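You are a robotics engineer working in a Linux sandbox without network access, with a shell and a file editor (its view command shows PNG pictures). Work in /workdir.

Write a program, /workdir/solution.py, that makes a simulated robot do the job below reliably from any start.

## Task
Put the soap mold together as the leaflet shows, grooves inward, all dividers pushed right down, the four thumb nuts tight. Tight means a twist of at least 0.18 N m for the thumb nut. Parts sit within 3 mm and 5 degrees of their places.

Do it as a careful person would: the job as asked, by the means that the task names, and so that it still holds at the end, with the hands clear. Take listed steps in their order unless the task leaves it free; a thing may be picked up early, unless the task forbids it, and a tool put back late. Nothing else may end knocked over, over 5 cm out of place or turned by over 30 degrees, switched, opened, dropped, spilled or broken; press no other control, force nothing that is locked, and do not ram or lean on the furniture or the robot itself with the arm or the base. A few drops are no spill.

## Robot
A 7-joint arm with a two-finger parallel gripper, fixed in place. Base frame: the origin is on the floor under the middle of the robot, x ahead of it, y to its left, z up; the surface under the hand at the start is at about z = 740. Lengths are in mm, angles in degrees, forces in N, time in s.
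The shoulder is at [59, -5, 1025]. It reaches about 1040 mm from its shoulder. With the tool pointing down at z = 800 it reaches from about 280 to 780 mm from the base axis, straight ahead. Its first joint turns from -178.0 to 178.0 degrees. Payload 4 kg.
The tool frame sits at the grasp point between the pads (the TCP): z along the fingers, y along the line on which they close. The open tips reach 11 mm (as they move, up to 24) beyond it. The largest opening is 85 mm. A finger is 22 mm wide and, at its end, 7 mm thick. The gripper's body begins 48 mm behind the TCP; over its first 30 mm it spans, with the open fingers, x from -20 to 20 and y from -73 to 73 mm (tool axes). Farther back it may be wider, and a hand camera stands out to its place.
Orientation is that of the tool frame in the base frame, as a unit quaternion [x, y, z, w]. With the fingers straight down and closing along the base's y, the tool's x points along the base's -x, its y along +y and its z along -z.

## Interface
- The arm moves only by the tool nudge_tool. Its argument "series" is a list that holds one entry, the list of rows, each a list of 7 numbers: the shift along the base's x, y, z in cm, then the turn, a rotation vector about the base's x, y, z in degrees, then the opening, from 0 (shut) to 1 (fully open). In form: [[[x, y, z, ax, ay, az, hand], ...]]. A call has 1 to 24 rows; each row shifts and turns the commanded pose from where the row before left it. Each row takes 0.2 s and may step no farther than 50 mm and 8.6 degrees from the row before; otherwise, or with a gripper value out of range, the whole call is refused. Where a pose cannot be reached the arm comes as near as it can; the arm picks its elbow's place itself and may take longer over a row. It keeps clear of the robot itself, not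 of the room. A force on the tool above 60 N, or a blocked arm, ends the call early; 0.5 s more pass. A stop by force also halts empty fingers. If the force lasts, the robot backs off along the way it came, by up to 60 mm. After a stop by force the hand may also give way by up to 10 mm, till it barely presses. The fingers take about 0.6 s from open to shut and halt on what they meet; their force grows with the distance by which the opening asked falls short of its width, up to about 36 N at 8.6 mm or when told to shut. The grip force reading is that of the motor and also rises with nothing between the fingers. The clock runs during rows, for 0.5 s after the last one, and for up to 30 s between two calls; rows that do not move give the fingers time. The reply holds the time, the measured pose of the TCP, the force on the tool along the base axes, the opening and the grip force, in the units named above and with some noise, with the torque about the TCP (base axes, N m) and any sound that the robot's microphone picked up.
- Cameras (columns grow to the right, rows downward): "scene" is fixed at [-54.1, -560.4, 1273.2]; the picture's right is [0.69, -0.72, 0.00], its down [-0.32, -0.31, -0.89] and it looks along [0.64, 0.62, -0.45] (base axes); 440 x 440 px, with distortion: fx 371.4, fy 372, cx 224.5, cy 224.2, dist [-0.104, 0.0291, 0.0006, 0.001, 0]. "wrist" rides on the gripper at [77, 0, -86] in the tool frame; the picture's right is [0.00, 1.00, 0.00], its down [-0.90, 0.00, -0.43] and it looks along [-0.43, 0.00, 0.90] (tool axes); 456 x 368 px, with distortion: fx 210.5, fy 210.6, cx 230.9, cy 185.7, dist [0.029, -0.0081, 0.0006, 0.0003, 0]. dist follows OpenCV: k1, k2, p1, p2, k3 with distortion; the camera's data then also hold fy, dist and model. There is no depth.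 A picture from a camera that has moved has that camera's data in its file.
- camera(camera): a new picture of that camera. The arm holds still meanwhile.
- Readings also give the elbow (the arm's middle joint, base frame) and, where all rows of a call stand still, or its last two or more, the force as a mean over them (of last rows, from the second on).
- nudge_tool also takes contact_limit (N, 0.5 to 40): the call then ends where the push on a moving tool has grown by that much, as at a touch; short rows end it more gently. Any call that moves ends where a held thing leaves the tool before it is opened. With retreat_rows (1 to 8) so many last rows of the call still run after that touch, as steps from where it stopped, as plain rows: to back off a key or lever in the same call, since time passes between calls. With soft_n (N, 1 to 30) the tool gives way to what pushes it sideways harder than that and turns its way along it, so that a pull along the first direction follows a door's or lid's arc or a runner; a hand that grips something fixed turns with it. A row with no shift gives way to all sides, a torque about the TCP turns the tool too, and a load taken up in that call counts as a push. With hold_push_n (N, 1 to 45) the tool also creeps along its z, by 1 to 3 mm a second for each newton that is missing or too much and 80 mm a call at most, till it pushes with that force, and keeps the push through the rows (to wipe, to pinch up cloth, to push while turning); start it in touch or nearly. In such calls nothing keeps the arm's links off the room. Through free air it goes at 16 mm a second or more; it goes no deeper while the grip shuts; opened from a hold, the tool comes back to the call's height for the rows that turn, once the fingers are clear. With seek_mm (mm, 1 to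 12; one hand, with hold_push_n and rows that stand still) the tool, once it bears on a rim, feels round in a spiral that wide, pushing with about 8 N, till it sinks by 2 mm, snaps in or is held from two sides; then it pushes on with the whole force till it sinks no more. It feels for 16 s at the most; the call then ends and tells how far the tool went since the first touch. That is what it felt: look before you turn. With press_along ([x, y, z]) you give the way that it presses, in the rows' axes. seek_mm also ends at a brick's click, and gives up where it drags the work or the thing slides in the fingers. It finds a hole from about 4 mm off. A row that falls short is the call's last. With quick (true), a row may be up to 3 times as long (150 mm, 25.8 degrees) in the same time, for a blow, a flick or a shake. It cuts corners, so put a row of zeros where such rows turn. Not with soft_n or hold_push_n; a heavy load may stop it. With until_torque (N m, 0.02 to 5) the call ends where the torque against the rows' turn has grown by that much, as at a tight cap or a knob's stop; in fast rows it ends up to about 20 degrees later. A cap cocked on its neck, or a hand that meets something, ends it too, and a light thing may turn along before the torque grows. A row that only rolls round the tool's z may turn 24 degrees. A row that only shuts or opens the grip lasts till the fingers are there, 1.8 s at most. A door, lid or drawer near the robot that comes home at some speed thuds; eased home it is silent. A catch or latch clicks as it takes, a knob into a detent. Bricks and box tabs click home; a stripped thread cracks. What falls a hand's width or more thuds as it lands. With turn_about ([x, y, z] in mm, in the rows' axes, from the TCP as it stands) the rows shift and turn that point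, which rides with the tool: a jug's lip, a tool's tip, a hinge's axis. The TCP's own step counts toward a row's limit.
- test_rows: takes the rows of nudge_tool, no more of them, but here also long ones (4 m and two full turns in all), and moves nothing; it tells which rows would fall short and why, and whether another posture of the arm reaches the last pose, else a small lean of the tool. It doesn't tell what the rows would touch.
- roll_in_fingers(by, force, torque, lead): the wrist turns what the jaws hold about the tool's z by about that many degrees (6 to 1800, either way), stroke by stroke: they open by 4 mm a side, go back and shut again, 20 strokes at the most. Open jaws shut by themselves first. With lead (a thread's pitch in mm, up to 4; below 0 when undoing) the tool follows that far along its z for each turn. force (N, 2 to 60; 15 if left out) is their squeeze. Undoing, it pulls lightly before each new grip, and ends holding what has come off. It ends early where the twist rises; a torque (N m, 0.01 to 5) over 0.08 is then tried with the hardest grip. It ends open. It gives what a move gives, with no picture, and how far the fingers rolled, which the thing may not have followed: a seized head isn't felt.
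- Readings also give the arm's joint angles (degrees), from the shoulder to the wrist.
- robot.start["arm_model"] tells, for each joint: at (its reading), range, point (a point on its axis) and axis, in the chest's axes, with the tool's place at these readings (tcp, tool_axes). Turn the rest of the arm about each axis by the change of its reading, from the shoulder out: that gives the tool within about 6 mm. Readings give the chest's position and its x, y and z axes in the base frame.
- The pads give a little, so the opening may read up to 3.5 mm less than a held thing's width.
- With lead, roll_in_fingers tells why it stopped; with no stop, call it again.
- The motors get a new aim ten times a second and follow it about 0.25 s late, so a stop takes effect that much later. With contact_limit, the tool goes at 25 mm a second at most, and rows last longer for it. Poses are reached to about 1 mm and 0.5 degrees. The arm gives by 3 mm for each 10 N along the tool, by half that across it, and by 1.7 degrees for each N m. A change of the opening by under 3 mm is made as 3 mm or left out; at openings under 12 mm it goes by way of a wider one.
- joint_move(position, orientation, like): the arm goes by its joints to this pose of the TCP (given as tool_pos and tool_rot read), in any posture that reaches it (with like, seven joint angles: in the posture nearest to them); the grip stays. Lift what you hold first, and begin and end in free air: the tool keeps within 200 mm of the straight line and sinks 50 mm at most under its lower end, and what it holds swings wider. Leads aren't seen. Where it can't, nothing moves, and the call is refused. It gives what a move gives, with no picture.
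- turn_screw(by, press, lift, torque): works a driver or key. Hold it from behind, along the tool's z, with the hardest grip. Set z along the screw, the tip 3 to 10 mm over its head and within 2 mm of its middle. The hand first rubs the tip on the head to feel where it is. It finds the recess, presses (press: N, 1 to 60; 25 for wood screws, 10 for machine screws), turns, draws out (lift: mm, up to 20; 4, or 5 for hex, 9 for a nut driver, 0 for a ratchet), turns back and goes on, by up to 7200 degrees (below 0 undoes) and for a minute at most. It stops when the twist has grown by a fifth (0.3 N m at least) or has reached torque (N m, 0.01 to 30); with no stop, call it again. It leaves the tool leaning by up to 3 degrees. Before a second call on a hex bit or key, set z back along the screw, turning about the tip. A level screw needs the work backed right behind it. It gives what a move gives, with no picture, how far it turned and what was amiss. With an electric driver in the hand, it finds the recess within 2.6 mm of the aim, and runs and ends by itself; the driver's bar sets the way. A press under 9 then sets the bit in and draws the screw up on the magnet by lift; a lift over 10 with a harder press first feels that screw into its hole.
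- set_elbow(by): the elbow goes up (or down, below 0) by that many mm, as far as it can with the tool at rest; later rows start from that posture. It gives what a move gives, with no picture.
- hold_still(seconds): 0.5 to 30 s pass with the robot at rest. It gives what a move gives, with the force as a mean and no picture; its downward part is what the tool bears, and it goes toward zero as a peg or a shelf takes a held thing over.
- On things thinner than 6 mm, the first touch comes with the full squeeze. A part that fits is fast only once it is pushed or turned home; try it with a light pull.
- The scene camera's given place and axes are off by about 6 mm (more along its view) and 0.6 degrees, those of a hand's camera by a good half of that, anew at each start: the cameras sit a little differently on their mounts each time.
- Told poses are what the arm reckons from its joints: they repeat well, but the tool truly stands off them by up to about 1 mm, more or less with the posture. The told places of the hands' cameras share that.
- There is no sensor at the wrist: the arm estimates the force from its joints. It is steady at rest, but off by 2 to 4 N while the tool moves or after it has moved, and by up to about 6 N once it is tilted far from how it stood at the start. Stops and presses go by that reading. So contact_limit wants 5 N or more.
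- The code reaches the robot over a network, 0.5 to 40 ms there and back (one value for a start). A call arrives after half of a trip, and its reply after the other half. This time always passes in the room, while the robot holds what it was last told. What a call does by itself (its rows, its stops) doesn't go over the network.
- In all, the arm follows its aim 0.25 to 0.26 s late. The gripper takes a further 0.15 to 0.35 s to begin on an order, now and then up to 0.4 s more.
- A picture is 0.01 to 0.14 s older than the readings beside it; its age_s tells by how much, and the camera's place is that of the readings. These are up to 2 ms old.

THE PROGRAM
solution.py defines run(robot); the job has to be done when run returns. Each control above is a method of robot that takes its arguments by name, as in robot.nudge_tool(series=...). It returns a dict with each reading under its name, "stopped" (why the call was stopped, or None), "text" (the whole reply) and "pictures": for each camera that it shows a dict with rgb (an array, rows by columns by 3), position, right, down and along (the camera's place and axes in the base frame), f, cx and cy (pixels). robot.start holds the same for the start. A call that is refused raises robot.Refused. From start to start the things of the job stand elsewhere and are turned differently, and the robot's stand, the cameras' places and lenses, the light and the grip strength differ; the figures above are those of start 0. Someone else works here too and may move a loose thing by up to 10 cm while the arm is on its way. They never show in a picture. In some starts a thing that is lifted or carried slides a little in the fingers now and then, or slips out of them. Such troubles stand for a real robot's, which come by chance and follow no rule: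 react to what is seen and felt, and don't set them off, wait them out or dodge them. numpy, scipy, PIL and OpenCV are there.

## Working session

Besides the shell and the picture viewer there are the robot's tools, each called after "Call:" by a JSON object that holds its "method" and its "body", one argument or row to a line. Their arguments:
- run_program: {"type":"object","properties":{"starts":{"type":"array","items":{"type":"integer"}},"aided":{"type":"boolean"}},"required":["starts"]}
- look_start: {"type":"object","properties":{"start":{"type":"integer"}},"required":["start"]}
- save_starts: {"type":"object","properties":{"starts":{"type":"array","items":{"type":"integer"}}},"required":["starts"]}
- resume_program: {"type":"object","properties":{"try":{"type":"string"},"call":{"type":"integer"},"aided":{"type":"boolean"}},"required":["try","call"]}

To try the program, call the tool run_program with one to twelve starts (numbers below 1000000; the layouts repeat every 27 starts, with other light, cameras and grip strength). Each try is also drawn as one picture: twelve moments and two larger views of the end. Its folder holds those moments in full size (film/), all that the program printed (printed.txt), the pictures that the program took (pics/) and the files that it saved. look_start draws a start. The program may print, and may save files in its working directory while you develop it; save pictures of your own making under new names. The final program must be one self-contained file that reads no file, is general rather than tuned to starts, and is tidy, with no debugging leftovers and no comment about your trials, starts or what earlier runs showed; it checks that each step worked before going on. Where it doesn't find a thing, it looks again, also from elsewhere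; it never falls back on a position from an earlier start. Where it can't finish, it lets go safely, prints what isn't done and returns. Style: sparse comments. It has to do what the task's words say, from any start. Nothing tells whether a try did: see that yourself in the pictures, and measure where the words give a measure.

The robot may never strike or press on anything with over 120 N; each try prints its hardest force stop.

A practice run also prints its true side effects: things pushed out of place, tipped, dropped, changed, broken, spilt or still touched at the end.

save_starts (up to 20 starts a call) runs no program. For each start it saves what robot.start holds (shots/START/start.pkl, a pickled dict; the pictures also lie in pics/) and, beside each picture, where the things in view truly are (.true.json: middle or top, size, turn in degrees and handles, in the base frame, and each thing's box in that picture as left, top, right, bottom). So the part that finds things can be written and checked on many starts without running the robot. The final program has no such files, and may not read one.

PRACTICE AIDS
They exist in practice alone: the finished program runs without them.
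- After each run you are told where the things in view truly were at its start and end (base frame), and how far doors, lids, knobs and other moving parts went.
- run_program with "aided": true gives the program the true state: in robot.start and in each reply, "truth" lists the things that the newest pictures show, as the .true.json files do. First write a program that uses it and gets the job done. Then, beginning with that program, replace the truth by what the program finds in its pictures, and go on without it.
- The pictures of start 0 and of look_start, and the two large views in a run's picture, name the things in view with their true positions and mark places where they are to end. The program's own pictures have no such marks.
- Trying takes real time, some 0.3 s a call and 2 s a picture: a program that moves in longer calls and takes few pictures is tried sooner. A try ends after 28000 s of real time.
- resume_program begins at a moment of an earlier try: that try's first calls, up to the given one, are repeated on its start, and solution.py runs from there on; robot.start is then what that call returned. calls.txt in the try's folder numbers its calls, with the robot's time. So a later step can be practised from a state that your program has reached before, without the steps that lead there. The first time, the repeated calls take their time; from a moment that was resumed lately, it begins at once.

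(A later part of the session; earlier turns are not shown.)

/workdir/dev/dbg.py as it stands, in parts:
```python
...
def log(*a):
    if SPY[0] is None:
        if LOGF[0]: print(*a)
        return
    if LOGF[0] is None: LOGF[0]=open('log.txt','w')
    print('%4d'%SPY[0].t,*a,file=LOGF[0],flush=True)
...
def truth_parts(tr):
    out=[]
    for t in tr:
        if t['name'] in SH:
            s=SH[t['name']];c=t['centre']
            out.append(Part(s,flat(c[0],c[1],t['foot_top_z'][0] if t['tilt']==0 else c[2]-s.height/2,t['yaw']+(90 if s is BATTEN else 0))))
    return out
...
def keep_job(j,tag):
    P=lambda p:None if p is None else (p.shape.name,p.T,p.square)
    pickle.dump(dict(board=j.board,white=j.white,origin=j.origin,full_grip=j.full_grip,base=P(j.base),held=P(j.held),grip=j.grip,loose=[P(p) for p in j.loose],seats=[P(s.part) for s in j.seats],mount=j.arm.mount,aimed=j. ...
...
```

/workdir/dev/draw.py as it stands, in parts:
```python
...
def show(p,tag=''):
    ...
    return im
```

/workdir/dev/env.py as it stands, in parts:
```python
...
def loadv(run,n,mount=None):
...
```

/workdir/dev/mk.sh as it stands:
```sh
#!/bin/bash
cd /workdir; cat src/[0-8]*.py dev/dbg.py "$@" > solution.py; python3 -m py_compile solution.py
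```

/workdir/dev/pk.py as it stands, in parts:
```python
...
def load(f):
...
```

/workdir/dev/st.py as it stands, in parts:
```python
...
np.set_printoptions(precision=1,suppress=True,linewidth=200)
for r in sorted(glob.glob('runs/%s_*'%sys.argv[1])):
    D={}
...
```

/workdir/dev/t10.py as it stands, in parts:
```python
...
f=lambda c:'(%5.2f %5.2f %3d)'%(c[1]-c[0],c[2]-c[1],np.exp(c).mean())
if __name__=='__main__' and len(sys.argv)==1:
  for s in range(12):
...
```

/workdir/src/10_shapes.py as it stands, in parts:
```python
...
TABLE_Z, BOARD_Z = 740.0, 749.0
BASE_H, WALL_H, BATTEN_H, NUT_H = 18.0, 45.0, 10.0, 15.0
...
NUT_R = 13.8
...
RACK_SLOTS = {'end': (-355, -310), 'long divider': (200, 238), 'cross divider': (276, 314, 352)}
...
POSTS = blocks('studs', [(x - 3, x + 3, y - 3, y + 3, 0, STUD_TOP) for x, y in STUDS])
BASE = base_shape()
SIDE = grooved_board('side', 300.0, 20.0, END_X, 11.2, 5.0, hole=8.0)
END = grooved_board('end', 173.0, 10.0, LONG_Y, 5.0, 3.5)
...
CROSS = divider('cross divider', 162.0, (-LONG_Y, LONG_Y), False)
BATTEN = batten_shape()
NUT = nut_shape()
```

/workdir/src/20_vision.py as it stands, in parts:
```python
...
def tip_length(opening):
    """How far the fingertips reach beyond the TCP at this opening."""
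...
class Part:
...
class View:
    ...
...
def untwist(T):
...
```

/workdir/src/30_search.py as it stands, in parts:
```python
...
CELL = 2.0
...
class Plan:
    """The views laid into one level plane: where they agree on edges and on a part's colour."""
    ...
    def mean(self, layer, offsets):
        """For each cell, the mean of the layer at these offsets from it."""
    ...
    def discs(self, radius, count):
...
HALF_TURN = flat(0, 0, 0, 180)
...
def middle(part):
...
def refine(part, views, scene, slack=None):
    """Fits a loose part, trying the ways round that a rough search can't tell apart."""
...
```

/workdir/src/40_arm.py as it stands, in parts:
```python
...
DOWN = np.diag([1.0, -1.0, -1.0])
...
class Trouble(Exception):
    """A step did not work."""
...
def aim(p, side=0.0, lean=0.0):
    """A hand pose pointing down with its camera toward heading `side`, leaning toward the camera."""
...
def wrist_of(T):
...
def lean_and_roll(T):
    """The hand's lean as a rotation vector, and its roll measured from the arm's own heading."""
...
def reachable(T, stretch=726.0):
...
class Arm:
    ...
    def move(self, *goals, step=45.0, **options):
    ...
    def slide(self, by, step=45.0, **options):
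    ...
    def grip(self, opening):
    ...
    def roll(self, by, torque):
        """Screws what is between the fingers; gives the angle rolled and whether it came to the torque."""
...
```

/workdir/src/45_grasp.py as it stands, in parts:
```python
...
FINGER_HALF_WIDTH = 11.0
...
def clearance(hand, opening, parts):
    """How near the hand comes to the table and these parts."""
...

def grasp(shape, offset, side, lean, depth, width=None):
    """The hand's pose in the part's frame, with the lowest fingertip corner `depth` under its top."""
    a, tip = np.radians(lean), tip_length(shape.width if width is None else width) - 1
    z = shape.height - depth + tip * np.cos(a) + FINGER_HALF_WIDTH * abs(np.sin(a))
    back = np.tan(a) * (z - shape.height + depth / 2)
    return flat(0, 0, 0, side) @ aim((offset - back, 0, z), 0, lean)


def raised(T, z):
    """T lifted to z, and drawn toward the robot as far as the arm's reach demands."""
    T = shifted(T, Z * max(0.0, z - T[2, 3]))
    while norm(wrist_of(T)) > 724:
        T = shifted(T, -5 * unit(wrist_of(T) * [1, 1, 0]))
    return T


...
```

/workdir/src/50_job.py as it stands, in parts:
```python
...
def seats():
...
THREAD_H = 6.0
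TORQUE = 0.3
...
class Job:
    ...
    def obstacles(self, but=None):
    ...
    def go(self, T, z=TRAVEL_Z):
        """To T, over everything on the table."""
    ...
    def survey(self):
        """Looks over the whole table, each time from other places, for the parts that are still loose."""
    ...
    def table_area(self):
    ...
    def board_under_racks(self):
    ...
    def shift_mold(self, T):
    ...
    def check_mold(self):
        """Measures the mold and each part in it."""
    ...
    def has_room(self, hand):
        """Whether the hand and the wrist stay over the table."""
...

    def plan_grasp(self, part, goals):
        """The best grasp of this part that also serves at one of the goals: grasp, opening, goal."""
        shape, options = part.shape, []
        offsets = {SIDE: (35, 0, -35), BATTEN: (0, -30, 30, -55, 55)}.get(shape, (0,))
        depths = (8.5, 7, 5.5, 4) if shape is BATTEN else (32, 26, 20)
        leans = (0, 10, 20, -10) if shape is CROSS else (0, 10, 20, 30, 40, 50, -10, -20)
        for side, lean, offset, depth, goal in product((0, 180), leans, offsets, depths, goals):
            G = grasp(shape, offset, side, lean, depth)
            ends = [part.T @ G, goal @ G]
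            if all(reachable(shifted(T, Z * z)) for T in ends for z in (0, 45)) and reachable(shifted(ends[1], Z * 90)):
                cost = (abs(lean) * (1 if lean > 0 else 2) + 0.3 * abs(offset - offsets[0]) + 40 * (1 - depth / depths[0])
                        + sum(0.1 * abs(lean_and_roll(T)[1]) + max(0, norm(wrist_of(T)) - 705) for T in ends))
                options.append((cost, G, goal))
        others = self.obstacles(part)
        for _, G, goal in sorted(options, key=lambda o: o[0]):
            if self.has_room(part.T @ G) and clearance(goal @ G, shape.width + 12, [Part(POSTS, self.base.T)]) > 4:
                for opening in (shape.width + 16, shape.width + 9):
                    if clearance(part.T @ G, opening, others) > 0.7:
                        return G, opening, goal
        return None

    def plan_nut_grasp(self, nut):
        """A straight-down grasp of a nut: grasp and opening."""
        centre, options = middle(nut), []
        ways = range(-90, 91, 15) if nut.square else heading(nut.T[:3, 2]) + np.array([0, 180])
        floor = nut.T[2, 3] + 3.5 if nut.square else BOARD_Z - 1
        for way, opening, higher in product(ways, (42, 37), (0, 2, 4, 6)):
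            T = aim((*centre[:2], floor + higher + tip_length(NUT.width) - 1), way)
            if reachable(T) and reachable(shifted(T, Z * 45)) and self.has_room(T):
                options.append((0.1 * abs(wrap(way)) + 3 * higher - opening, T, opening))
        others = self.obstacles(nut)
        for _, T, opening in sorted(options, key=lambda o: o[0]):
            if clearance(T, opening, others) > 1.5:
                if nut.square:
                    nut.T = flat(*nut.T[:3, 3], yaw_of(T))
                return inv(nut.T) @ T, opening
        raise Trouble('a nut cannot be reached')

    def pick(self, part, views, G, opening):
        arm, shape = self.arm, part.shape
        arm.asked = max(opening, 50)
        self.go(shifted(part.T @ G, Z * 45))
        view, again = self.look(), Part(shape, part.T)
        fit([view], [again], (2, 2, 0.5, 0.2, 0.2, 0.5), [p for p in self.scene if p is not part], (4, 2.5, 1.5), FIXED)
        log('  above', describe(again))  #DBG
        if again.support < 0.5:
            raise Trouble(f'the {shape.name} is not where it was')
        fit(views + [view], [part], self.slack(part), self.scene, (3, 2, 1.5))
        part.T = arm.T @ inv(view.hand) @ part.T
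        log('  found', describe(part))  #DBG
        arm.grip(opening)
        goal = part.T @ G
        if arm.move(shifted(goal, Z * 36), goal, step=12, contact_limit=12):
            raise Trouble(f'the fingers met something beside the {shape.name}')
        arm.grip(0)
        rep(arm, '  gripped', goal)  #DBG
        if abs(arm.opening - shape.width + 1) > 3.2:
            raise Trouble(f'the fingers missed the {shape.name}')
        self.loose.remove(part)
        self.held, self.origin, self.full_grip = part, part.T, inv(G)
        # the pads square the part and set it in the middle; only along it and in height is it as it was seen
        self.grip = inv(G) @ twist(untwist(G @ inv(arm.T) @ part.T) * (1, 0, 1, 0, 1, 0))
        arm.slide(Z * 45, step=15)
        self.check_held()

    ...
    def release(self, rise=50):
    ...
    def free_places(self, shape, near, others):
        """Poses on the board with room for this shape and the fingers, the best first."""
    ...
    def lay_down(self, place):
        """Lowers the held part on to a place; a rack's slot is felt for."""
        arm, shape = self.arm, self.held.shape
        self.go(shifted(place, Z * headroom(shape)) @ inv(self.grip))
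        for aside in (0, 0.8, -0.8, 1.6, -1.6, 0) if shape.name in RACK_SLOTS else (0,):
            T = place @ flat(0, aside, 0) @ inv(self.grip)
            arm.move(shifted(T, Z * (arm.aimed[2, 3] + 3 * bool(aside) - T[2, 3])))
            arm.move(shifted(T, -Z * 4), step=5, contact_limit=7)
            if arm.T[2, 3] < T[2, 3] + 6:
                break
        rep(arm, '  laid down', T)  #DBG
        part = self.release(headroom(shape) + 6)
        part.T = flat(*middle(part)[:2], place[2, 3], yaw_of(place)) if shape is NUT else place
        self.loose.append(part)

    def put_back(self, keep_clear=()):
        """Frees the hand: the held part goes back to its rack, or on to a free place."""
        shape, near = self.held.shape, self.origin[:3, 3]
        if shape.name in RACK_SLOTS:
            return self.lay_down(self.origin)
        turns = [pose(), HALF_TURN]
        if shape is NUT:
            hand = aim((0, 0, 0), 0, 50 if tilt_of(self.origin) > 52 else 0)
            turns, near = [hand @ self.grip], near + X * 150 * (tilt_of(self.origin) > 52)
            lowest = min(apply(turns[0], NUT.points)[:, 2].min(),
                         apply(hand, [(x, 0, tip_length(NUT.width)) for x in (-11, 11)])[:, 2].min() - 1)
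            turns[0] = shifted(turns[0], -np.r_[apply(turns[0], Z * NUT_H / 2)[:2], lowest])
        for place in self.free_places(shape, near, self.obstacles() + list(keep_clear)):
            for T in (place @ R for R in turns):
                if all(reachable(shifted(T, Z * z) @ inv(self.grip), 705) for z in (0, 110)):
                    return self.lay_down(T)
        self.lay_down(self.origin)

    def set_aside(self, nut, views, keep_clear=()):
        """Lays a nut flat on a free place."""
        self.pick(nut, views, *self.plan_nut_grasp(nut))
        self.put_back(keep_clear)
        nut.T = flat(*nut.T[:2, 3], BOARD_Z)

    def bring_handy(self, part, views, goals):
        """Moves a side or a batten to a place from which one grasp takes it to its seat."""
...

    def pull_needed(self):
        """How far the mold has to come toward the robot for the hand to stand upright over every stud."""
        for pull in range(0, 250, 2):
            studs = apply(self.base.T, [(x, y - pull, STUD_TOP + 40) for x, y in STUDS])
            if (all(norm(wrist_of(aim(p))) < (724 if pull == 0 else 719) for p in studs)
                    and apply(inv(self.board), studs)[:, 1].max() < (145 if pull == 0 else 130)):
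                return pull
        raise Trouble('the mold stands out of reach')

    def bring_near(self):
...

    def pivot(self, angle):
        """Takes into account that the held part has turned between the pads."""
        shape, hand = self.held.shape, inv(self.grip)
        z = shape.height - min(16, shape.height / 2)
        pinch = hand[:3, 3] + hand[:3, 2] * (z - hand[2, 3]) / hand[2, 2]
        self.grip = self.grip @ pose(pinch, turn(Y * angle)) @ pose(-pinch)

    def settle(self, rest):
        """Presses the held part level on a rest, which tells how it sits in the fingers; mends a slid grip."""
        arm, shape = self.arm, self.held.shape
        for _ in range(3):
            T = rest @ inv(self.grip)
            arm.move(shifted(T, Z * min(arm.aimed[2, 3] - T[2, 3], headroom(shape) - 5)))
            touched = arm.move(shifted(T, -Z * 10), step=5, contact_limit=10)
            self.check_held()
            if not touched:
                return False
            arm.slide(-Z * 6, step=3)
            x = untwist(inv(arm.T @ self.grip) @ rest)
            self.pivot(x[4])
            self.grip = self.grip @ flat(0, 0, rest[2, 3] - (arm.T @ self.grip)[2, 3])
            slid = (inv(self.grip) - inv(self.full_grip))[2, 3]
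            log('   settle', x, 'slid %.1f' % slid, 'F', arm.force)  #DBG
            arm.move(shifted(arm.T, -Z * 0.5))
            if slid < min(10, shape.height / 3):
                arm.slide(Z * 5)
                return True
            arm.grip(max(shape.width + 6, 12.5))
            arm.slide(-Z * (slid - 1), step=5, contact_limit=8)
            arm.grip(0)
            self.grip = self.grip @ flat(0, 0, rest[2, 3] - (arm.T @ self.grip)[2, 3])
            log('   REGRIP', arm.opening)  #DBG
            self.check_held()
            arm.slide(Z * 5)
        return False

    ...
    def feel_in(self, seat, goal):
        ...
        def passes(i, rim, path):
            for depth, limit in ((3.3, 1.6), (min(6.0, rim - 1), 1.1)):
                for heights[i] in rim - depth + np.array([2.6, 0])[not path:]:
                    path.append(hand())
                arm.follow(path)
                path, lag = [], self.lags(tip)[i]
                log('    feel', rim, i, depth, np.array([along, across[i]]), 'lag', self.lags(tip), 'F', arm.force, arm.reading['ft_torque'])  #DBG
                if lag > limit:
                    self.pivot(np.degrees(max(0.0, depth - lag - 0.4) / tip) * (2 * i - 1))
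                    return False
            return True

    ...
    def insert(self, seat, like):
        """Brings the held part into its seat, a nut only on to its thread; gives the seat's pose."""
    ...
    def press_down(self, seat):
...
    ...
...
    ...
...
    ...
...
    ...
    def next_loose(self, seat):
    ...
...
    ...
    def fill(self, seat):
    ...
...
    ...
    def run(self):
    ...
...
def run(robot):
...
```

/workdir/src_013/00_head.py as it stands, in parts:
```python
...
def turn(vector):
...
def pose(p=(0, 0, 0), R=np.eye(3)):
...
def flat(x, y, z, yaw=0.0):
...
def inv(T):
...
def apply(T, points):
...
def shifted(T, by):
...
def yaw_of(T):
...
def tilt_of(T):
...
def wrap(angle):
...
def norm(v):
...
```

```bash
        """Presses on a placed part with the fingertips; gives how far it still stands above its seat."""
        arm, shape, excess = self.arm, seat.shape, []
        arm.asked = 0.0
        for x in (0,) if shape is NUT else (-0.3 * shape.length, 0.3 * shape.length):
            top = apply(self.base.T @ seat.T, (x, 0, shape.height))
            T = aim(top + Z * (tip_length(0) - 1), heading(top))
            self.go(raised(shifted(T, Z * 30), 0), 890)
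            arm.move(shifted(T, -Z * 5), step=5, contact_limit=10)
            arm.slide(-Z * 8, step=3)
            excess.append(arm.T[2, 3] - T[2, 3])
            arm.slide(Z * 35)
        log('  PRESS', shape.name, np.array(excess))  #DBG
        return max(excess)

    def verify(self, newest):
        """Presses down whatever looks high; the newest part counts as loose again if it stays so."""
        self.check_mold()
        for seat in self.seats:
            if seat.part and seat.shape is not NUT and (self.excess(seat) > 2 or seat is newest and seat.part.support < 0.5):
                if self.press_down(seat) > 2 and seat is newest:
                    self.loose.append(seat.part)
                    seat.part = None
                    raise Trouble(f'the {seat.shape.name} is not right down')

    # ------------------------------------------------------------ nuts

    def nut_hand(self, seat, height):
        """The hand around a nut that is this high over its seat, with the fingertips clear of the batten."""
        p = np.r_[seat.part.T[:2, 3], (self.base.T @ seat.T)[2, 3] + height + 6 + tip_length(NUT.width) - 1]
        return aim(p, heading(p - SHOULDER))

    def screw(self, seat):
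        """Runs the nut between the fingers down its thread until it is tight."""
        arm = self.arm
        rolled, tight = arm.roll(288, TORQUE)
        arm.move(shifted(arm.aimed, Z * (self.nut_hand(seat, THREAD_H - 0.5) - arm.aimed)[2, 3]))
        for _ in range(3):
            if not tight:
                more, tight = arm.roll(1800 if rolled < 1000 else 576, TORQUE)
                rolled += more
        log('  screwed', rolled, tight)  #DBG
        arm.move(raised(arm.aimed, arm.aimed[2, 3] + 40), step=20)

    def tighten(self, seat):
        """Turns a nut on its stud until it is tight and down; tells whether it is."""
        arm = self.arm
        for _ in range(4):
            height = self.press_down(seat)
            arm.asked = NUT.width + 14
            T = self.nut_hand(seat, max(0.0, height))
            self.go(shifted(T, Z * 25), 890)
            if arm.move(T, step=8, contact_limit=10):
                return False
            rolled, tight = arm.roll(144 if height < 1.5 else 1800, TORQUE)
            if tight and height > 1.5 + rolled / 360:
                arm.roll(-432, 2 * TORQUE)
            arm.move(raised(arm.aimed, arm.aimed[2, 3] + 40), step=20)
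            if tight and height < 1.5:
                return True
        return False

    # ------------------------------------------------------------ steps

    def next_loose(self, seat):
        for _ in range(3):
            parts = [p for p in self.loose if p.shape is seat.shape]
            if parts and self.board is not None:
                goal = self.base.T @ seat.T
                return min(parts, key=lambda p: norm(p.T[:3, 3] - goal[:3, 3])
                           + 1000 * (p.shape is END and p.T[:3, 0] @ goal[:3, 0] < 0))
            self.survey()
        raise Trouble(f'no {seat.shape.name} is in sight')

    def fetch(self, seat):
        """Picks up a part for this seat; gives the pose in which it is to go there."""
        part, goal = self.next_loose(seat), self.base.T @ seat.T
        goals = [goal] if seat.shape in (SIDE, END) else [goal, goal @ HALF_TURN]
        for _ in range(4):
            part, views = self.inspect(part)
            if part.shape is NUT:
                if part.square:
                    self.pick(part, views, *self.plan_nut_grasp(part))
                    return goal
                self.set_aside(part, views)
                continue
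            plan = self.plan_grasp(part, goals)
            if plan:
                log('  plan', untwist(plan[0] @ inv(aim((0, 0, 0)))), plan[1])  #DBG
                self.pick(part, views, *plan[:2])
                return plan[2]
            if part.shape not in (SIDE, BATTEN):
                break
            self.bring_handy(part, views, goals)
        raise Trouble(f'the {seat.shape.name} cannot be reached')

    def fill(self, seat):
        if self.seats[0].part:
            self.bring_near()
        goal = self.insert(seat, self.fetch(seat))
        if seat.shape is NUT:
            seat.part, self.held = self.held, None
            seat.part.T = goal
            keep_job(self, 'nut')  #DBG
            self.screw(seat)
        else:
            seat.part = self.release()
            seat.part.T = goal
        self.verify(seat)

    def recover(self, trouble):
        """Frees the hand and lifts it clear."""
        arm = self.arm
        if self.held:
            self.put_back()
        arm.grip(max(arm.asked, arm.opening + 10))
        arm.move(raised(arm.aimed, TRAVEL_Z), step=20)
        self.check_mold()
        if isinstance(trouble, Dropped):
            self.survey()

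    def run(self):
        self.find_base()
        self.survey()
        self.assemble()

    def assemble(self):
        for seat in self.seats:
            log('=== seat', self.seats.index(seat), seat.shape.name, 'call', self.arm.robot.calls)  #DBG
            keep_job(self, self.seats.index(seat))  #DBG
            for attempt in range(5):
                if seat.part:
                    break
                try:
                    self.fill(seat)
                except Trouble as trouble:
                    log('RETRY', trouble)  #DBG
                    self.recover(trouble)
                    if attempt == 4:
                        raise
        log('=== final', 'call', self.arm.robot.calls)  #DBG
        keep_job(self, 'final')  #DBG
        for seat in self.seats:
            if seat.shape is NUT and not self.tighten(seat):
                raise Trouble('a nut is not tight')
        self.check_mold()


def run(robot):
    robot = Spy(robot)  #DBG
    job = Job(robot)
    try:
        job.run()
        print('Done. cpu %d' % time.process_time())
    except Trouble as trouble:
        log('TROUBLE', trouble)  #DBG
        print(f'Not done: {trouble}.', sum(bool(s.part) for s in job.seats), 'cpu %d' % time.process_time())
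E
python3 - <<'E'
def sub(f,a,b):
    s=open(f).read(); assert a in s,(f,a); open(f,'w').write(s.replace(a,b,1))
sub('/workdir/src/40_arm.py','''def aim(''','''class Dropped(Trouble):
    """A part has left the fingers."""


def aim(''')
sub('/workdir/src/20_vision.py','''    def outline(''','''    def colours(self, points, parts):
        """The colours at those of the points that are in sight."""
        uv, seen = self.project(points)
        u, v = np.round(uv[seen & ~self.hidden(points, parts)]).astype(int).T
        return self.soft[v, u]

    def outline(''')
sub('/workdir/dev/dbg.py',"board=P(j.board),","board=j.board,white=j.white,origin=j.origin,full_grip=j.full_grip,")
sub('/workdir/dev/dbg.py',"j.board,j.base,j.held=P(d['board']),P(d['base']),P(d['held'])","j.board,j.base,j.held=d['board'],P(d['base']),P(d['held']);j.white,j.origin,j.full_grip=d['white'],d['origin'],d['full_grip']")
sub('/workdir/dev/dbg.py',"carried=[","white=getattr(v,'soft').mean((0,1))/v.rgb.mean((0,1)),carried=[")
sub('/workdir/dev/env.py',"v.truth=d['truth']","v.soft*=d.get('white',1);v.truth=d['truth']")
E
dev/mk.sh && echo ok
```

```text
ok
```

```bash
cd /workdir; cat > dev/sub.py <<'E'
def sub(a,b,f='50_job'):
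    f='/workdir/src/%s.py'%f
    s=open(f).read(); assert s.count(a)==1,(f,s.count(a),a); open(f,'w').write(s.replace(a,b,1))
def between(a,b,new,f='50_job'):
    f='/workdir/src/%s.py'%f
    s=open(f).read(); i=s.index(a); j=s.index(b,i) if b else len(s); open(f,'w').write(s[:i]+new+s[j:])
E
python3 - <<'E'
exec(open('/workdir/dev/sub.py').read())
sub("flat(*middle(part)[:2], place[2, 3], yaw_of(place)) if shape is NUT","flat(*middle(part)[:2], BOARD_Z) if shape is NUT")
sub("        nut.T = flat(*nut.T[:2, 3], BOARD_Z)\n","")
between("    def pivot(","    def settle(",'''    def pinch(self):
        """The middle of the pads' hold, in the held part's frame."""
        shape, hand = self.held.shape, inv(self.grip)
        z = shape.height - min(16, shape.height / 2)
        return hand[:3, 3] + hand[:3, 2] * (z - hand[2, 3]) / hand[2, 2]

    def pivot(self, angle):
        """Takes into account that the held part has turned between the pads."""
        self.grip = self.grip @ pose(self.pinch(), turn(Y * angle)) @ pose(-self.pinch())

''')
sub("""                    self.pivot(np.degrees(max(0.0, depth - lag - 0.4) / tip) * (2 * i - 1))
""","""                    lever_arm, yielded = (1 - 2 * i) * tip - self.pinch()[0], max(0.0, depth - lag - 0.4)
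                    self.pivot(-np.degrees(yielded * lever_arm / max(abs(lever_arm), tip) ** 2))
""")
between("    def screw(","    # ------------------------------------------------------------ steps",'''    def screw(self, seat):
        """Runs the nut between the fingers down its thread; tells whether it came tight where it should."""
        arm = self.arm
        rolled, tight = arm.roll(288, TORQUE)
        arm.slide(Z * (self.nut_hand(seat, THREAD_H - 0.5) - arm.aimed)[2, 3])
        for by in (1728, 576):
            if not arm.reading['stopped'] and not tight:
                more, tight = arm.roll(by, TORQUE)
                rolled += more
        log('  screwed', rolled, tight)  #DBG
        arm.move(raised(arm.aimed, arm.aimed[2, 3] + 40), step=20)
        return tight and rolled > 360 * (THREAD_H - 1)

    def tighten(self, seat):
        """Feels whether a nut is on its stud, right down and tight, and makes it so."""
        arm = self.arm
        for attempt in range(4):
            height = self.press_down(seat)
            arm.asked = NUT.width + 14
            T = self.nut_hand(seat, max(0.0, height))
            self.go(shifted(T, Z * 25), 890)
            if arm.move(T, step=8, contact_limit=10):
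                raise Trouble('the fingers met something beside a nut')
            arm.grip(0)
            if arm.opening < NUT.width - 6:
                seat.part = None
                raise Dropped('a nut is not on its stud')
            if attempt > 1 and height > 2:
                arm.roll(-432, 2 * TORQUE)
            _, tight = arm.roll(2880, TORQUE)
            arm.move(raised(arm.aimed, arm.aimed[2, 3] + 40), step=20)
            if tight and height < 2:
                return
        raise Trouble('a nut does not come tight')

''')
between("    def fill(","    def recover(",'''    def fill(self, seat):
        if self.seats[0].part:
            self.bring_near()
        goal = self.insert(seat, self.fetch(seat))
        if seat.shape is NUT:
            seat.part, self.held = self.held, None
            seat.part.T = goal
            keep_job(self, 'nut')  #DBG
            if not self.screw(seat):
                self.check_mold()
                self.tighten(seat)
        else:
            seat.part = self.release()
            seat.part.T = goal
        self.verify(seat)

''')
between("    def assemble(","def run(robot)",'''    def assemble(self):
        """Fills the seats in their order and then goes over the nuts once more."""
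        unchecked, troubles = [s for s in self.seats if s.shape is NUT], {}
        while unchecked:
            seat = next((s for s in self.seats if not s.part), unchecked[0])
            log('=== seat', self.seats.index(seat), seat.shape.name, 'call', self.arm.robot.calls)  #DBG
            keep_job(self, '%d_%d' % (self.seats.index(seat), self.arm.robot.calls))  #DBG
            try:
                if seat.part:
                    self.bring_near()
                    self.tighten(seat)
                    self.check_mold()
                    unchecked.remove(seat)
                else:
                    self.fill(seat)
            except Trouble as trouble:
                log('RETRY', trouble)  #DBG
                troubles[seat] = troubles.get(seat, 0) + 1
                self.recover(trouble)
                if troubles[seat] > 5:
                    raise


''')
E
cat > dev/t12.py <<'E'
# offline survey + planning test
sys_argv=__import__('sys').argv
exec(open('dev/t10.py').read().split("if __name__")[0])
class Fake(Job):
    def __init__(s,views,base):
        s.seats=seats();s.board=None;s.base=base;s.held=None;s.loose=[];s.views=views;s.surveys=0
        liner = apply(base.T, [(x, y, BASE_H) for x in (-70, 0, 70) for y in (-50, 0, 50)])
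        w=220 / np.median(np.vstack([v.colours(liner, []) for v in views]), axis=0).astype(np.float32)
        for v in views: v.soft*=w
        s.rest=[views.pop() for _ in range(7)]
    def look_at(s,*a): return s.rest.pop()
def report(tag,V,j):
    W=truth_parts({(t['name'],tuple(t['centre'])):t for v in V for t in v.truth}.values());o=''
    for p in j.loose:
        d=min([norm(middle(p)-middle(q)) for q in W if q.shape is p.shape],default=999)
        o+=' %s%d%s'%(p.shape.name[0],100*p.support,'' if d<4 else '[%d]'%d)
    print(tag,len(j.loose),o,flush=True)
if __name__=='__main__':
  for r in sorted(glob.glob('runs/%s_*'%sys.argv[1]))[int(sys.argv[2])::2]:
    f=glob.glob(r+'/job_0*.pkl')+glob.glob(r+'/job_11.pkl');d=pickle.load(open(sorted(f)[0],'rb'))
    V=[loadv(r,k,d['mount']) for k in range(1,13)];j=Fake(list(V),Part(BASE,d['base'][1]));j.survey();report(r,V,j)
E
dev/mk.sh; export OMP_NUM_THREADS=1; (python3 dev/t12.py 013 0 & python3 dev/t12.py 013 1; wait)
```

```text
runs/013_start1 15  e89 e85 l75 l75 c81 c82 c69 s91 s80 b73 b43[4] n73 n71 n58 n60[405]
runs/013_start11 15  e79 e75 l79 l75 c74 c66 c68 s81 s75 b83 b73 n74 n68 n66 n68
runs/013_start4 15  e85 e80 l85 l77 c77 c72 c74 s78 s69 b76 b59[9] n77 n78 n65 n52
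runs/013_start19 15  e79 e77 l80 l72 c76 c72 c64 s80 s77 b81 b80 n70 n62 n52[5] n50[188]
runs/013_start9 15  e87 e73 l79 l72 c78 c66 c54 s75 s72 b85 b76 n76 n69 n56 n56[362]
runs/013_start6 15  e88 e86 l77 l70 c78 c76 c75 s82 s75 b87 b52 n70 n59 n61 n59[581]
```

```bash
cd /workdir; cat > dev/t13.py <<'E'
exec(open('dev/env.py').read())
for s in range(int(sys.argv[1]),27,2):
    th={}
    for c in('scene','wrist'):
        for t in json.load(open('shots/%d/pics/000_%s.true.json'%(s,c)))['things']: th[(t['name'],tuple(t['centre']))]=t
    W=truth_parts(th.values());j=Job.__new__(Job);j.seats=seats();j.held=None
    j.base=[p for p in W if p.shape is BASE][0];j.base.T=flat(*j.base.T[:3,3],wrap(2*yaw_of(j.base.T)+180)/2-90)
    j.loose=[p for p in W if p.shape.name in RACK_SLOTS];j.board=j.board_under_racks();j.loose=[p for p in W if p.shape is not BASE]
    o=[]
    for k,seat in enumerate(j.seats[:11]):
        if k==1: pl=j.pull_needed();j.shift_mold(j.base.T@flat(0,-pl,0));o.append('pull%d'%pl)
        ps=[p for p in j.loose if p.shape is seat.shape];goal=j.base.T@seat.T
        if not ps: o.append('?');continue
        p=j.next_loose(seat);goals=[goal] if seat.shape in(SIDE,END) else [goal,goal@HALF_TURN]
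        plan=j.plan_grasp(p,goals)
        if plan: o.append('%s%d'%(seat.shape.name[0],tilt_of(plan[0]@flat(0,0,0)@pose(R=DOWN))))
        else:
            pl=[j.plan_grasp(p,[q,q@HALF_TURN]) for q in j.free_places(p.shape,goal[:3,3],j.obstacles(p))[:150:30]]
            o.append('%s-FAIL%s'%(seat.shape.name[0],[int(bool(x)) for x in pl]))
        j.loose.remove(p);seat.part=Part(seat.shape,goal)
    print(s,*o,flush=True)
E
export OMP_NUM_THREADS=1; (python3 dev/t13.py 0 & python3 dev/t13.py 1; wait) | sort -n
```

```text
0 s0 pull38 s0 e9 e9 l0 l0 c0 c0 c0 b29 b0
1 s20 pull0 s0 e0 e0 l0 l0 c0 c0 c0 b9 b0
2 s0 pull62 s0 e0 e9 l0 l0 c0 c0 c0 b29 b0
3 s0 pull42 s9 e9 e9 l0 l0 c0 c0 c0 b39 b0
4 s0 pull0 s0 e0 e9 l0 l0 c0 c0 c0 b39 b0
5 s0 pull0 s0 e0 e0 l0 l0 c0 c0 c0 b29 b0
6 s9 pull70 s9 e20 e20 l0 l0 c0 c0 c0 b20 b0
7 s0 pull62 s9 e9 e20 l0 l0 c0 c0 c0 b-FAIL[0, 0, 0, 0, 0] b0
8 s0 pull20 s0 e0 e9 l0 l0 c0 c0 c0 b20 b0
9 s0 pull0 s0 e0 e0 l0 l0 c0 c0 c0 b9 b0
10 s9 pull82 s9 e9 e20 l0 l0 c0 c0 c0 b20 b0
11 s9 pull80 s9 e9 e20 l0 l0 c0 c0 c0 b20 b0
12 s0 pull0 s0 e0 e9 l0 l0 c0 c0 c0 b9 b0
13 s0 pull20 s0 e0 e0 l0 l0 c0 c0 c0 b0 b0
14 s0 pull0 s0 e0 e0 l0 l0 c0 c0 c0 b0 b0
15 s0 pull14 s0 e0 e0 l0 l0 c0 c0 c0 b20 b0
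16 s0 pull70 s9 e9 e9 l0 l0 c0 c0 c0 b-FAIL[0, 0, 0, 0, 0] ?
17 s0 pull0 s0 e0 e0 l0 l0 c0 c0 c0 b29 b0
18 s0 pull18 s0 e0 e0 l0 l0 c0 c0 c0 b0 ?
19 s0 pull0 s0 e0 e0 l0 l0 c0 c0 c0 b9 b0
20 s9 pull88 s0 e20 e20 l0 l0 c0 c0 c0 b39 b0
21 s0 pull12 s0 e0 e0 l0 l0 c0 c0 c0 b9 b0
22 s0 pull0 s0 e0 e0 l0 l0 c0 c0 c0 b-FAIL[0, 0, 0, 0, 0] b0
23 s0 pull0 s0 e0 e0 l0 l0 c0 c0 c0 b20 b0
24 s0 pull74 s0 e9 e9 l0 l0 c0 c0 c0 b50 b0
25 s0 pull0 s0 e0 e0 l0 l0 c0 c0 c0 b20 b0
26 s0 pull38 s0 e0 e9 l0 l0 c0 c0 c0 b29 b0
```

```bash
cd /workdir; python3 - <<'E'
exec(open('/workdir/dev/sub.py').read())
between("    def plan_grasp(","    def plan_nut_grasp(",'''    def plan_grasp(self, part, goals):
        """The best grasp of this part that also serves at one of the goals: grasp, opening, goal, skew.

        With no goal the fingers may come askew to the part, which they turn as they shut.
        """
        shape, options = part.shape, []
        offsets = {SIDE: (35, 0, -35), BATTEN: (0, -30, 30, -55, 55)}.get(shape, (0,))
        depths = (8.5, 7, 5.5, 4) if shape is BATTEN else (32, 26, 20)
        leans = (0, 10, 20, -10) if shape is CROSS else (0, 10, 20, 30, 40, 50, -10, -20)
        skews = (0,) if goals else (0, 15, -15, 28, -28, 40, -40)
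        for side, lean, offset, depth, skew, goal in product((0, 180), leans, offsets, depths, skews, goals or [None]):
            G = grasp(shape, offset, side, lean, depth, skew)
            ends = [part.T @ G] + ([goal @ G] if goals else [])
            if all(reachable(shifted(T, Z * z)) for T, top in zip(ends, (45, 90)) for z in (0, top)):
                cost = (abs(lean) * (1 if lean > 0 else 2) + 0.3 * abs(offset - offsets[0]) + 40 * (1 - depth / depths[0])
                        + abs(skew) + sum(0.1 * abs(lean_and_roll(T)[1]) + max(0, norm(wrist_of(T)) - 705) for T in ends))
                options.append((cost, G, goal, skew))
        others, studs = self.obstacles(part), [Part(POSTS, self.base.T)]
        for _, G, goal, skew in sorted(options, key=lambda o: o[0]):
            if self.has_room(part.T @ G) and not (goals and clearance(goal @ G, shape.width + 12, studs) < 4):
                a = np.radians(abs(skew))
                for opening in (shape.width + 2 * FINGER_HALF_WIDTH * np.sin(a)) / np.cos(a) + np.array([16, 9]):
                    if clearance(part.T @ G, opening, others) > 0.7:
                        return G, opening, goal, skew
        return None

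''')
sub("def pick(self, part, views, G, opening):","def pick(self, part, views, G, opening, skew=0):")
sub("""        if abs(arm.opening - shape.width + 1) > 3.2:
            raise Trouble(f'the fingers missed the {shape.name}')
""","""        if not shape.width - 4.2 < arm.opening < (opening - 5 if skew else shape.width + 2.2):
            raise Trouble(f'the fingers missed the {shape.name}')
        part.T, G = part.T @ flat(0, 0, 0, skew), flat(0, 0, 0, -skew) @ G
        if skew:
            part.T, G = part.T @ flat(0, G[1, 3], 0), shifted(G, -Y * G[1, 3])
""")
between("    def put_back(","    def pull_needed(",'''    def put_back(self, near=None, keep_clear=()):
        """Frees the hand: the held part goes back to its rack, or on to a free place."""
        shape, near = self.held.shape, self.origin[:3, 3] if near is None else near
        if shape.name in RACK_SLOTS:
            return self.lay_down(self.origin)
        turns, others = [pose(), HALF_TURN], self.obstacles() + list(keep_clear)
        if shape is NUT:
            on_rim = tilt_of(self.origin) > 52
            hand = aim((0, 0, 0), 0, 50 * on_rim)
            nut, near = hand @ self.grip, near + X * 150 * on_rim
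            lowest = min(apply(nut, NUT.points)[:, 2].min(),
                         apply(hand, [(x, 0, tip_length(NUT.width)) for x in (-11, 11)])[:, 2].min() - 1)
            turns = [shifted(nut, -np.r_[apply(nut, Z * NUT_H / 2)[:2], lowest])]
        for place in self.free_places(shape, near, others):
            for T in (place @ R for R in turns):
                hand = T @ inv(self.grip)
                if (all(reachable(shifted(hand, Z * z), 705) for z in (0, 110))
                        and clearance(shifted(hand, Z * 4), shape.width + 12, others) > 3):
                    return self.lay_down(T)
        self.lay_down(self.origin)

    def set_aside(self, nut, views, keep_clear=()):
        """Lays a nut flat on a free place."""
        self.pick(nut, views, *self.plan_nut_grasp(nut))
        self.put_back(None, keep_clear)

''')
sub("""            plan = self.plan_grasp(part, goals)
            if plan:
                log('  plan', untwist(plan[0] @ inv(aim((0, 0, 0)))), plan[1])  #DBG
                self.pick(part, views, *plan[:2])
                return plan[2]
            if part.shape not in (SIDE, BATTEN):
                break
            self.bring_handy(part, views, goals)
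""","""            plan = self.plan_grasp(part, goals) or part.shape in (SIDE, BATTEN) and self.plan_grasp(part, [])
            if not plan:
                break
            G, opening, way, skew = plan
            log('  plan', untwist(G @ inv(aim((0, 0, 0)))), opening, skew, way is None)  #DBG
            self.pick(part, views, G, opening, skew)
            if way is not None:
                return way
            self.put_back(goal[:3, 3])
""")
between("def grasp(","def raised(",'''def grasp(shape, offset, side, lean, depth, skew=0.0):
    """The hand's pose in the part's frame, with the lowest fingertip corner `depth` under its top."""
    a, tip = np.radians(lean), tip_length(shape.width) - 1
    z = shape.height - depth + tip * np.cos(a) + FINGER_HALF_WIDTH * abs(np.sin(a))
    back = np.tan(a) * (z - shape.height + depth / 2)
    return flat(0, 0, 0, side) @ flat(offset, 0, 0, skew) @ aim((-back, 0, z), 0, lean)


''','45_grasp')
E
python3 - <<'E'
s=open('/workdir/dev/t13.py').read()
i=s.index("            pl=[j.plan");k=s.index("        j.loose.remove")
s=s[:i]+"            pl=j.plan_grasp(p,[]);o.append('%s-FAIL %s'%(seat.shape.name[0],pl and (untwist(pl[0]@inv(aim((0,0,0)))),pl[1],pl[3])))\n"+s[k:]
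s=s.replace("range(int(sys.argv[1]),27,2)","map(int,sys.argv[1:])")
open('/workdir/dev/t13.py','w').write(s)
E
export OMP_NUM_THREADS=1; python3 dev/t13.py 7 16 22 24; cat > dev/t14.py <<'E'
exec(open('dev/t12.py').read().split("if __name__=='__main__':\n  for r")[0])
for r in sys.argv[1:]:
    r='runs/'+r;f=glob.glob(r+'/job_0*.pkl')+glob.glob(r+'/job_11.pkl');d=pickle.load(open(sorted(f)[0],'rb'))
    V=[loadv(r,k,d['mount']) for k in range(1,13)];j=Fake(list(V),Part(BASE,d['base'][1]))
    W=truth_parts({(t['name'],tuple(t['centre'])):t for v in V for t in v.truth}.values());j.loose=[p for p in W if p.shape.name in RACK_SLOTS];j.board=j.board_under_racks()
    N={tuple(t['centre']):t['tilt'] for v in V for t in v.truth if t['name']=='thumb nut'}
    pl=Plan(V,NUT,760,j.table_area());print(r,N)
    for x,y,_ in pl.discs(NUT_R,8):
        p=refine(Part(NUT,flat(x,y,745)),V,[p for p in W if p.shape is not NUT]);c=min(N,key=lambda c:norm(np.array(c[:2])-(x,y)))
        ij=tuple(((np.array([x,y])-pl.corner)/CELL+pl.margin).astype(int))
        print('  ',int(x),int(y),'d %d'%norm(np.array(c[:2])-(x,y)),'col %.2f'%pl.colour[ij[0]-4:ij[0]+5,ij[1]-4:ij[1]+5].mean(),'fit',middle(p).round(),'tilt %d sup %.2f/%d'%(tilt_of(p.T),p.support,p.seen))
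E
python3 dev/t14.py 013_start19 013_start9 013_start6 013_start1
```

```text
7 s0 pull62 s9 e9 e20 l0 l0 c0 c0 c0 b-FAIL (array([  12.32,   10.34,   24.92,  -48.37,  -17.6 , -132.89]), np.float64(78.84403972319764), 40) b0
16 s0 pull70 s9 e9 e9 l0 l0 c0 c0 c0 b-FAIL (array([   6.88,    1.84,   25.32,  -28.68,   -3.78, -162.68]), np.float64(57.09427236742752), 15) ?
22 s0 pull0 s0 e0 e0 l0 l0 c0 c0 c0 b-FAIL (array([  11.  ,    2.95,   25.48,  -42.81,   -5.64, -159.78]), np.float64(57.09427236742752), 15) b0
24 s0 pull74 s0 e9 e9 l0 l0 c0 c0 c0 b50 b0
runs/013_start19 {(385.0, 277.0, 749.0): 18, (386.0, 126.0, 752.0): 40, (466.0, 109.0, 756.0): 0, (419.0, -18.0, 756.0): 0}
   419 -17 d 1 col 0.93 fit [419. -17. 756.] tilt 2 sup 0.63/325
   467 111 d 2 col 0.93 fit [466. 110. 757.] tilt 2 sup 0.70/499
   383 277 d 2 col 0.90 fit [385. 277. 752.] tilt 30 sup 0.56/280
   389 125 d 3 col 0.77 fit [385. 127. 747.] tilt 4 sup 0.54/392
   331 41 d 101 col 0.92 fit [332.  40. 754.] tilt 9 sup 0.44/106
   357 465 d 190 col 0.50 fit [359. 464. 751.] tilt 87 sup 0.49/99
   331 159 d 64 col 0.57 fit [329. 160. 749.] tilt 89 sup 0.47/113
   363 73 d 57 col 0.45 fit [360.  72. 751.] tilt 78 sup 0.37/270
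runs/013_start9 {(347.0, 203.0, 756.0): 0, (335.0, 110.0, 750.0): 17, (333.0, 55.0, 750.0): 23, (407.0, 9.0, 756.0): 0}
   407 9 d 0 col 0.96 fit [408.  10. 757.] tilt 1 sup 0.76/331
   347 203 d 0 col 0.94 fit [347. 203. 757.] tilt 2 sup 0.69/400
   335 109 d 1 col 0.87 fit [333. 110. 750.] tilt 34 sup 0.50/311
   331 55 d 2 col 0.91 fit [332.  55. 751.] tilt 18 sup 0.59/378
   311 563 d 361 col 0.78 fit [311. 563. 751.] tilt 69 sup 0.56/71
   311 -129 d 168 col 0.48 fit [ 313. -130.  754.] tilt 74 sup 0.38/108
   309 463 d 262 col 0.66 fit [307. 462. 748.] tilt 86 sup 0.30/127
   321 655 d 452 col 0.45 fit [321. 656. 753.] tilt 29 sup 0.23/69
runs/013_start6 {(466.0, 259.0, 756.0): 0, (481.0, 202.0, 756.0): 0, (465.0, 139.0, 756.0): 0, (525.0, 118.0, 756.0): 0}
   525 120 d 2 col 0.87 fit [525. 121. 754.] tilt 19 sup 0.57/440
   479 204 d 2 col 0.85 fit [480. 203. 757.] tilt 2 sup 0.74/474
   465 140 d 1 col 0.85 fit [466. 141. 756.] tilt 11 sup 0.57/408
   465 262 d 3 col 0.84 fit [465. 260. 757.] tilt 0 sup 0.70/353
   407 556 d 302 col 0.66 fit [409. 557. 750.] tilt 85 sup 0.46/112
   409 344 d 101 col 0.55 fit [408. 345. 750.] tilt 84 sup 0.39/252
   781 -398 d 576 col 0.57 fit [ 781. -400.  754.] tilt 54 sup 0.61/70
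   693 -152 d 318 col 0.35 fit [ 695. -154.  751.] tilt 84 sup 0.51/84
runs/013_start1 {(395.0, 173.0, 756.0): 0, (328.0, 154.0, 747.0): 0, (336.0, 88.0, 751.0): 39, (368.0, 39.0, 756.0): 0}
   393 173 d 2 col 0.95 fit [394. 173. 757.] tilt 0 sup 0.73/423
   367 39 d 1 col 0.94 fit [368.  39. 757.] tilt 2 sup 0.72/418
   331 153 d 3 col 0.92 fit [328. 154. 748.] tilt 0 sup 0.69/373
   337 87 d 1 col 0.84 fit [336.  88. 752.] tilt 33 sup 0.55/383
   281 107 d 58 col 0.96 fit [279. 107. 749.] tilt 9 sup 0.39/144
   285 41 d 69 col 0.87 fit [285.  41. 750.] tilt 39 sup 0.41/114
   309 569 d 405 col 0.84 fit [310. 569. 751.] tilt 69 sup 0.61/72
   303 445 d 287 col 0.87 fit [302. 449. 745.] tilt 81 sup 0.32/108
```

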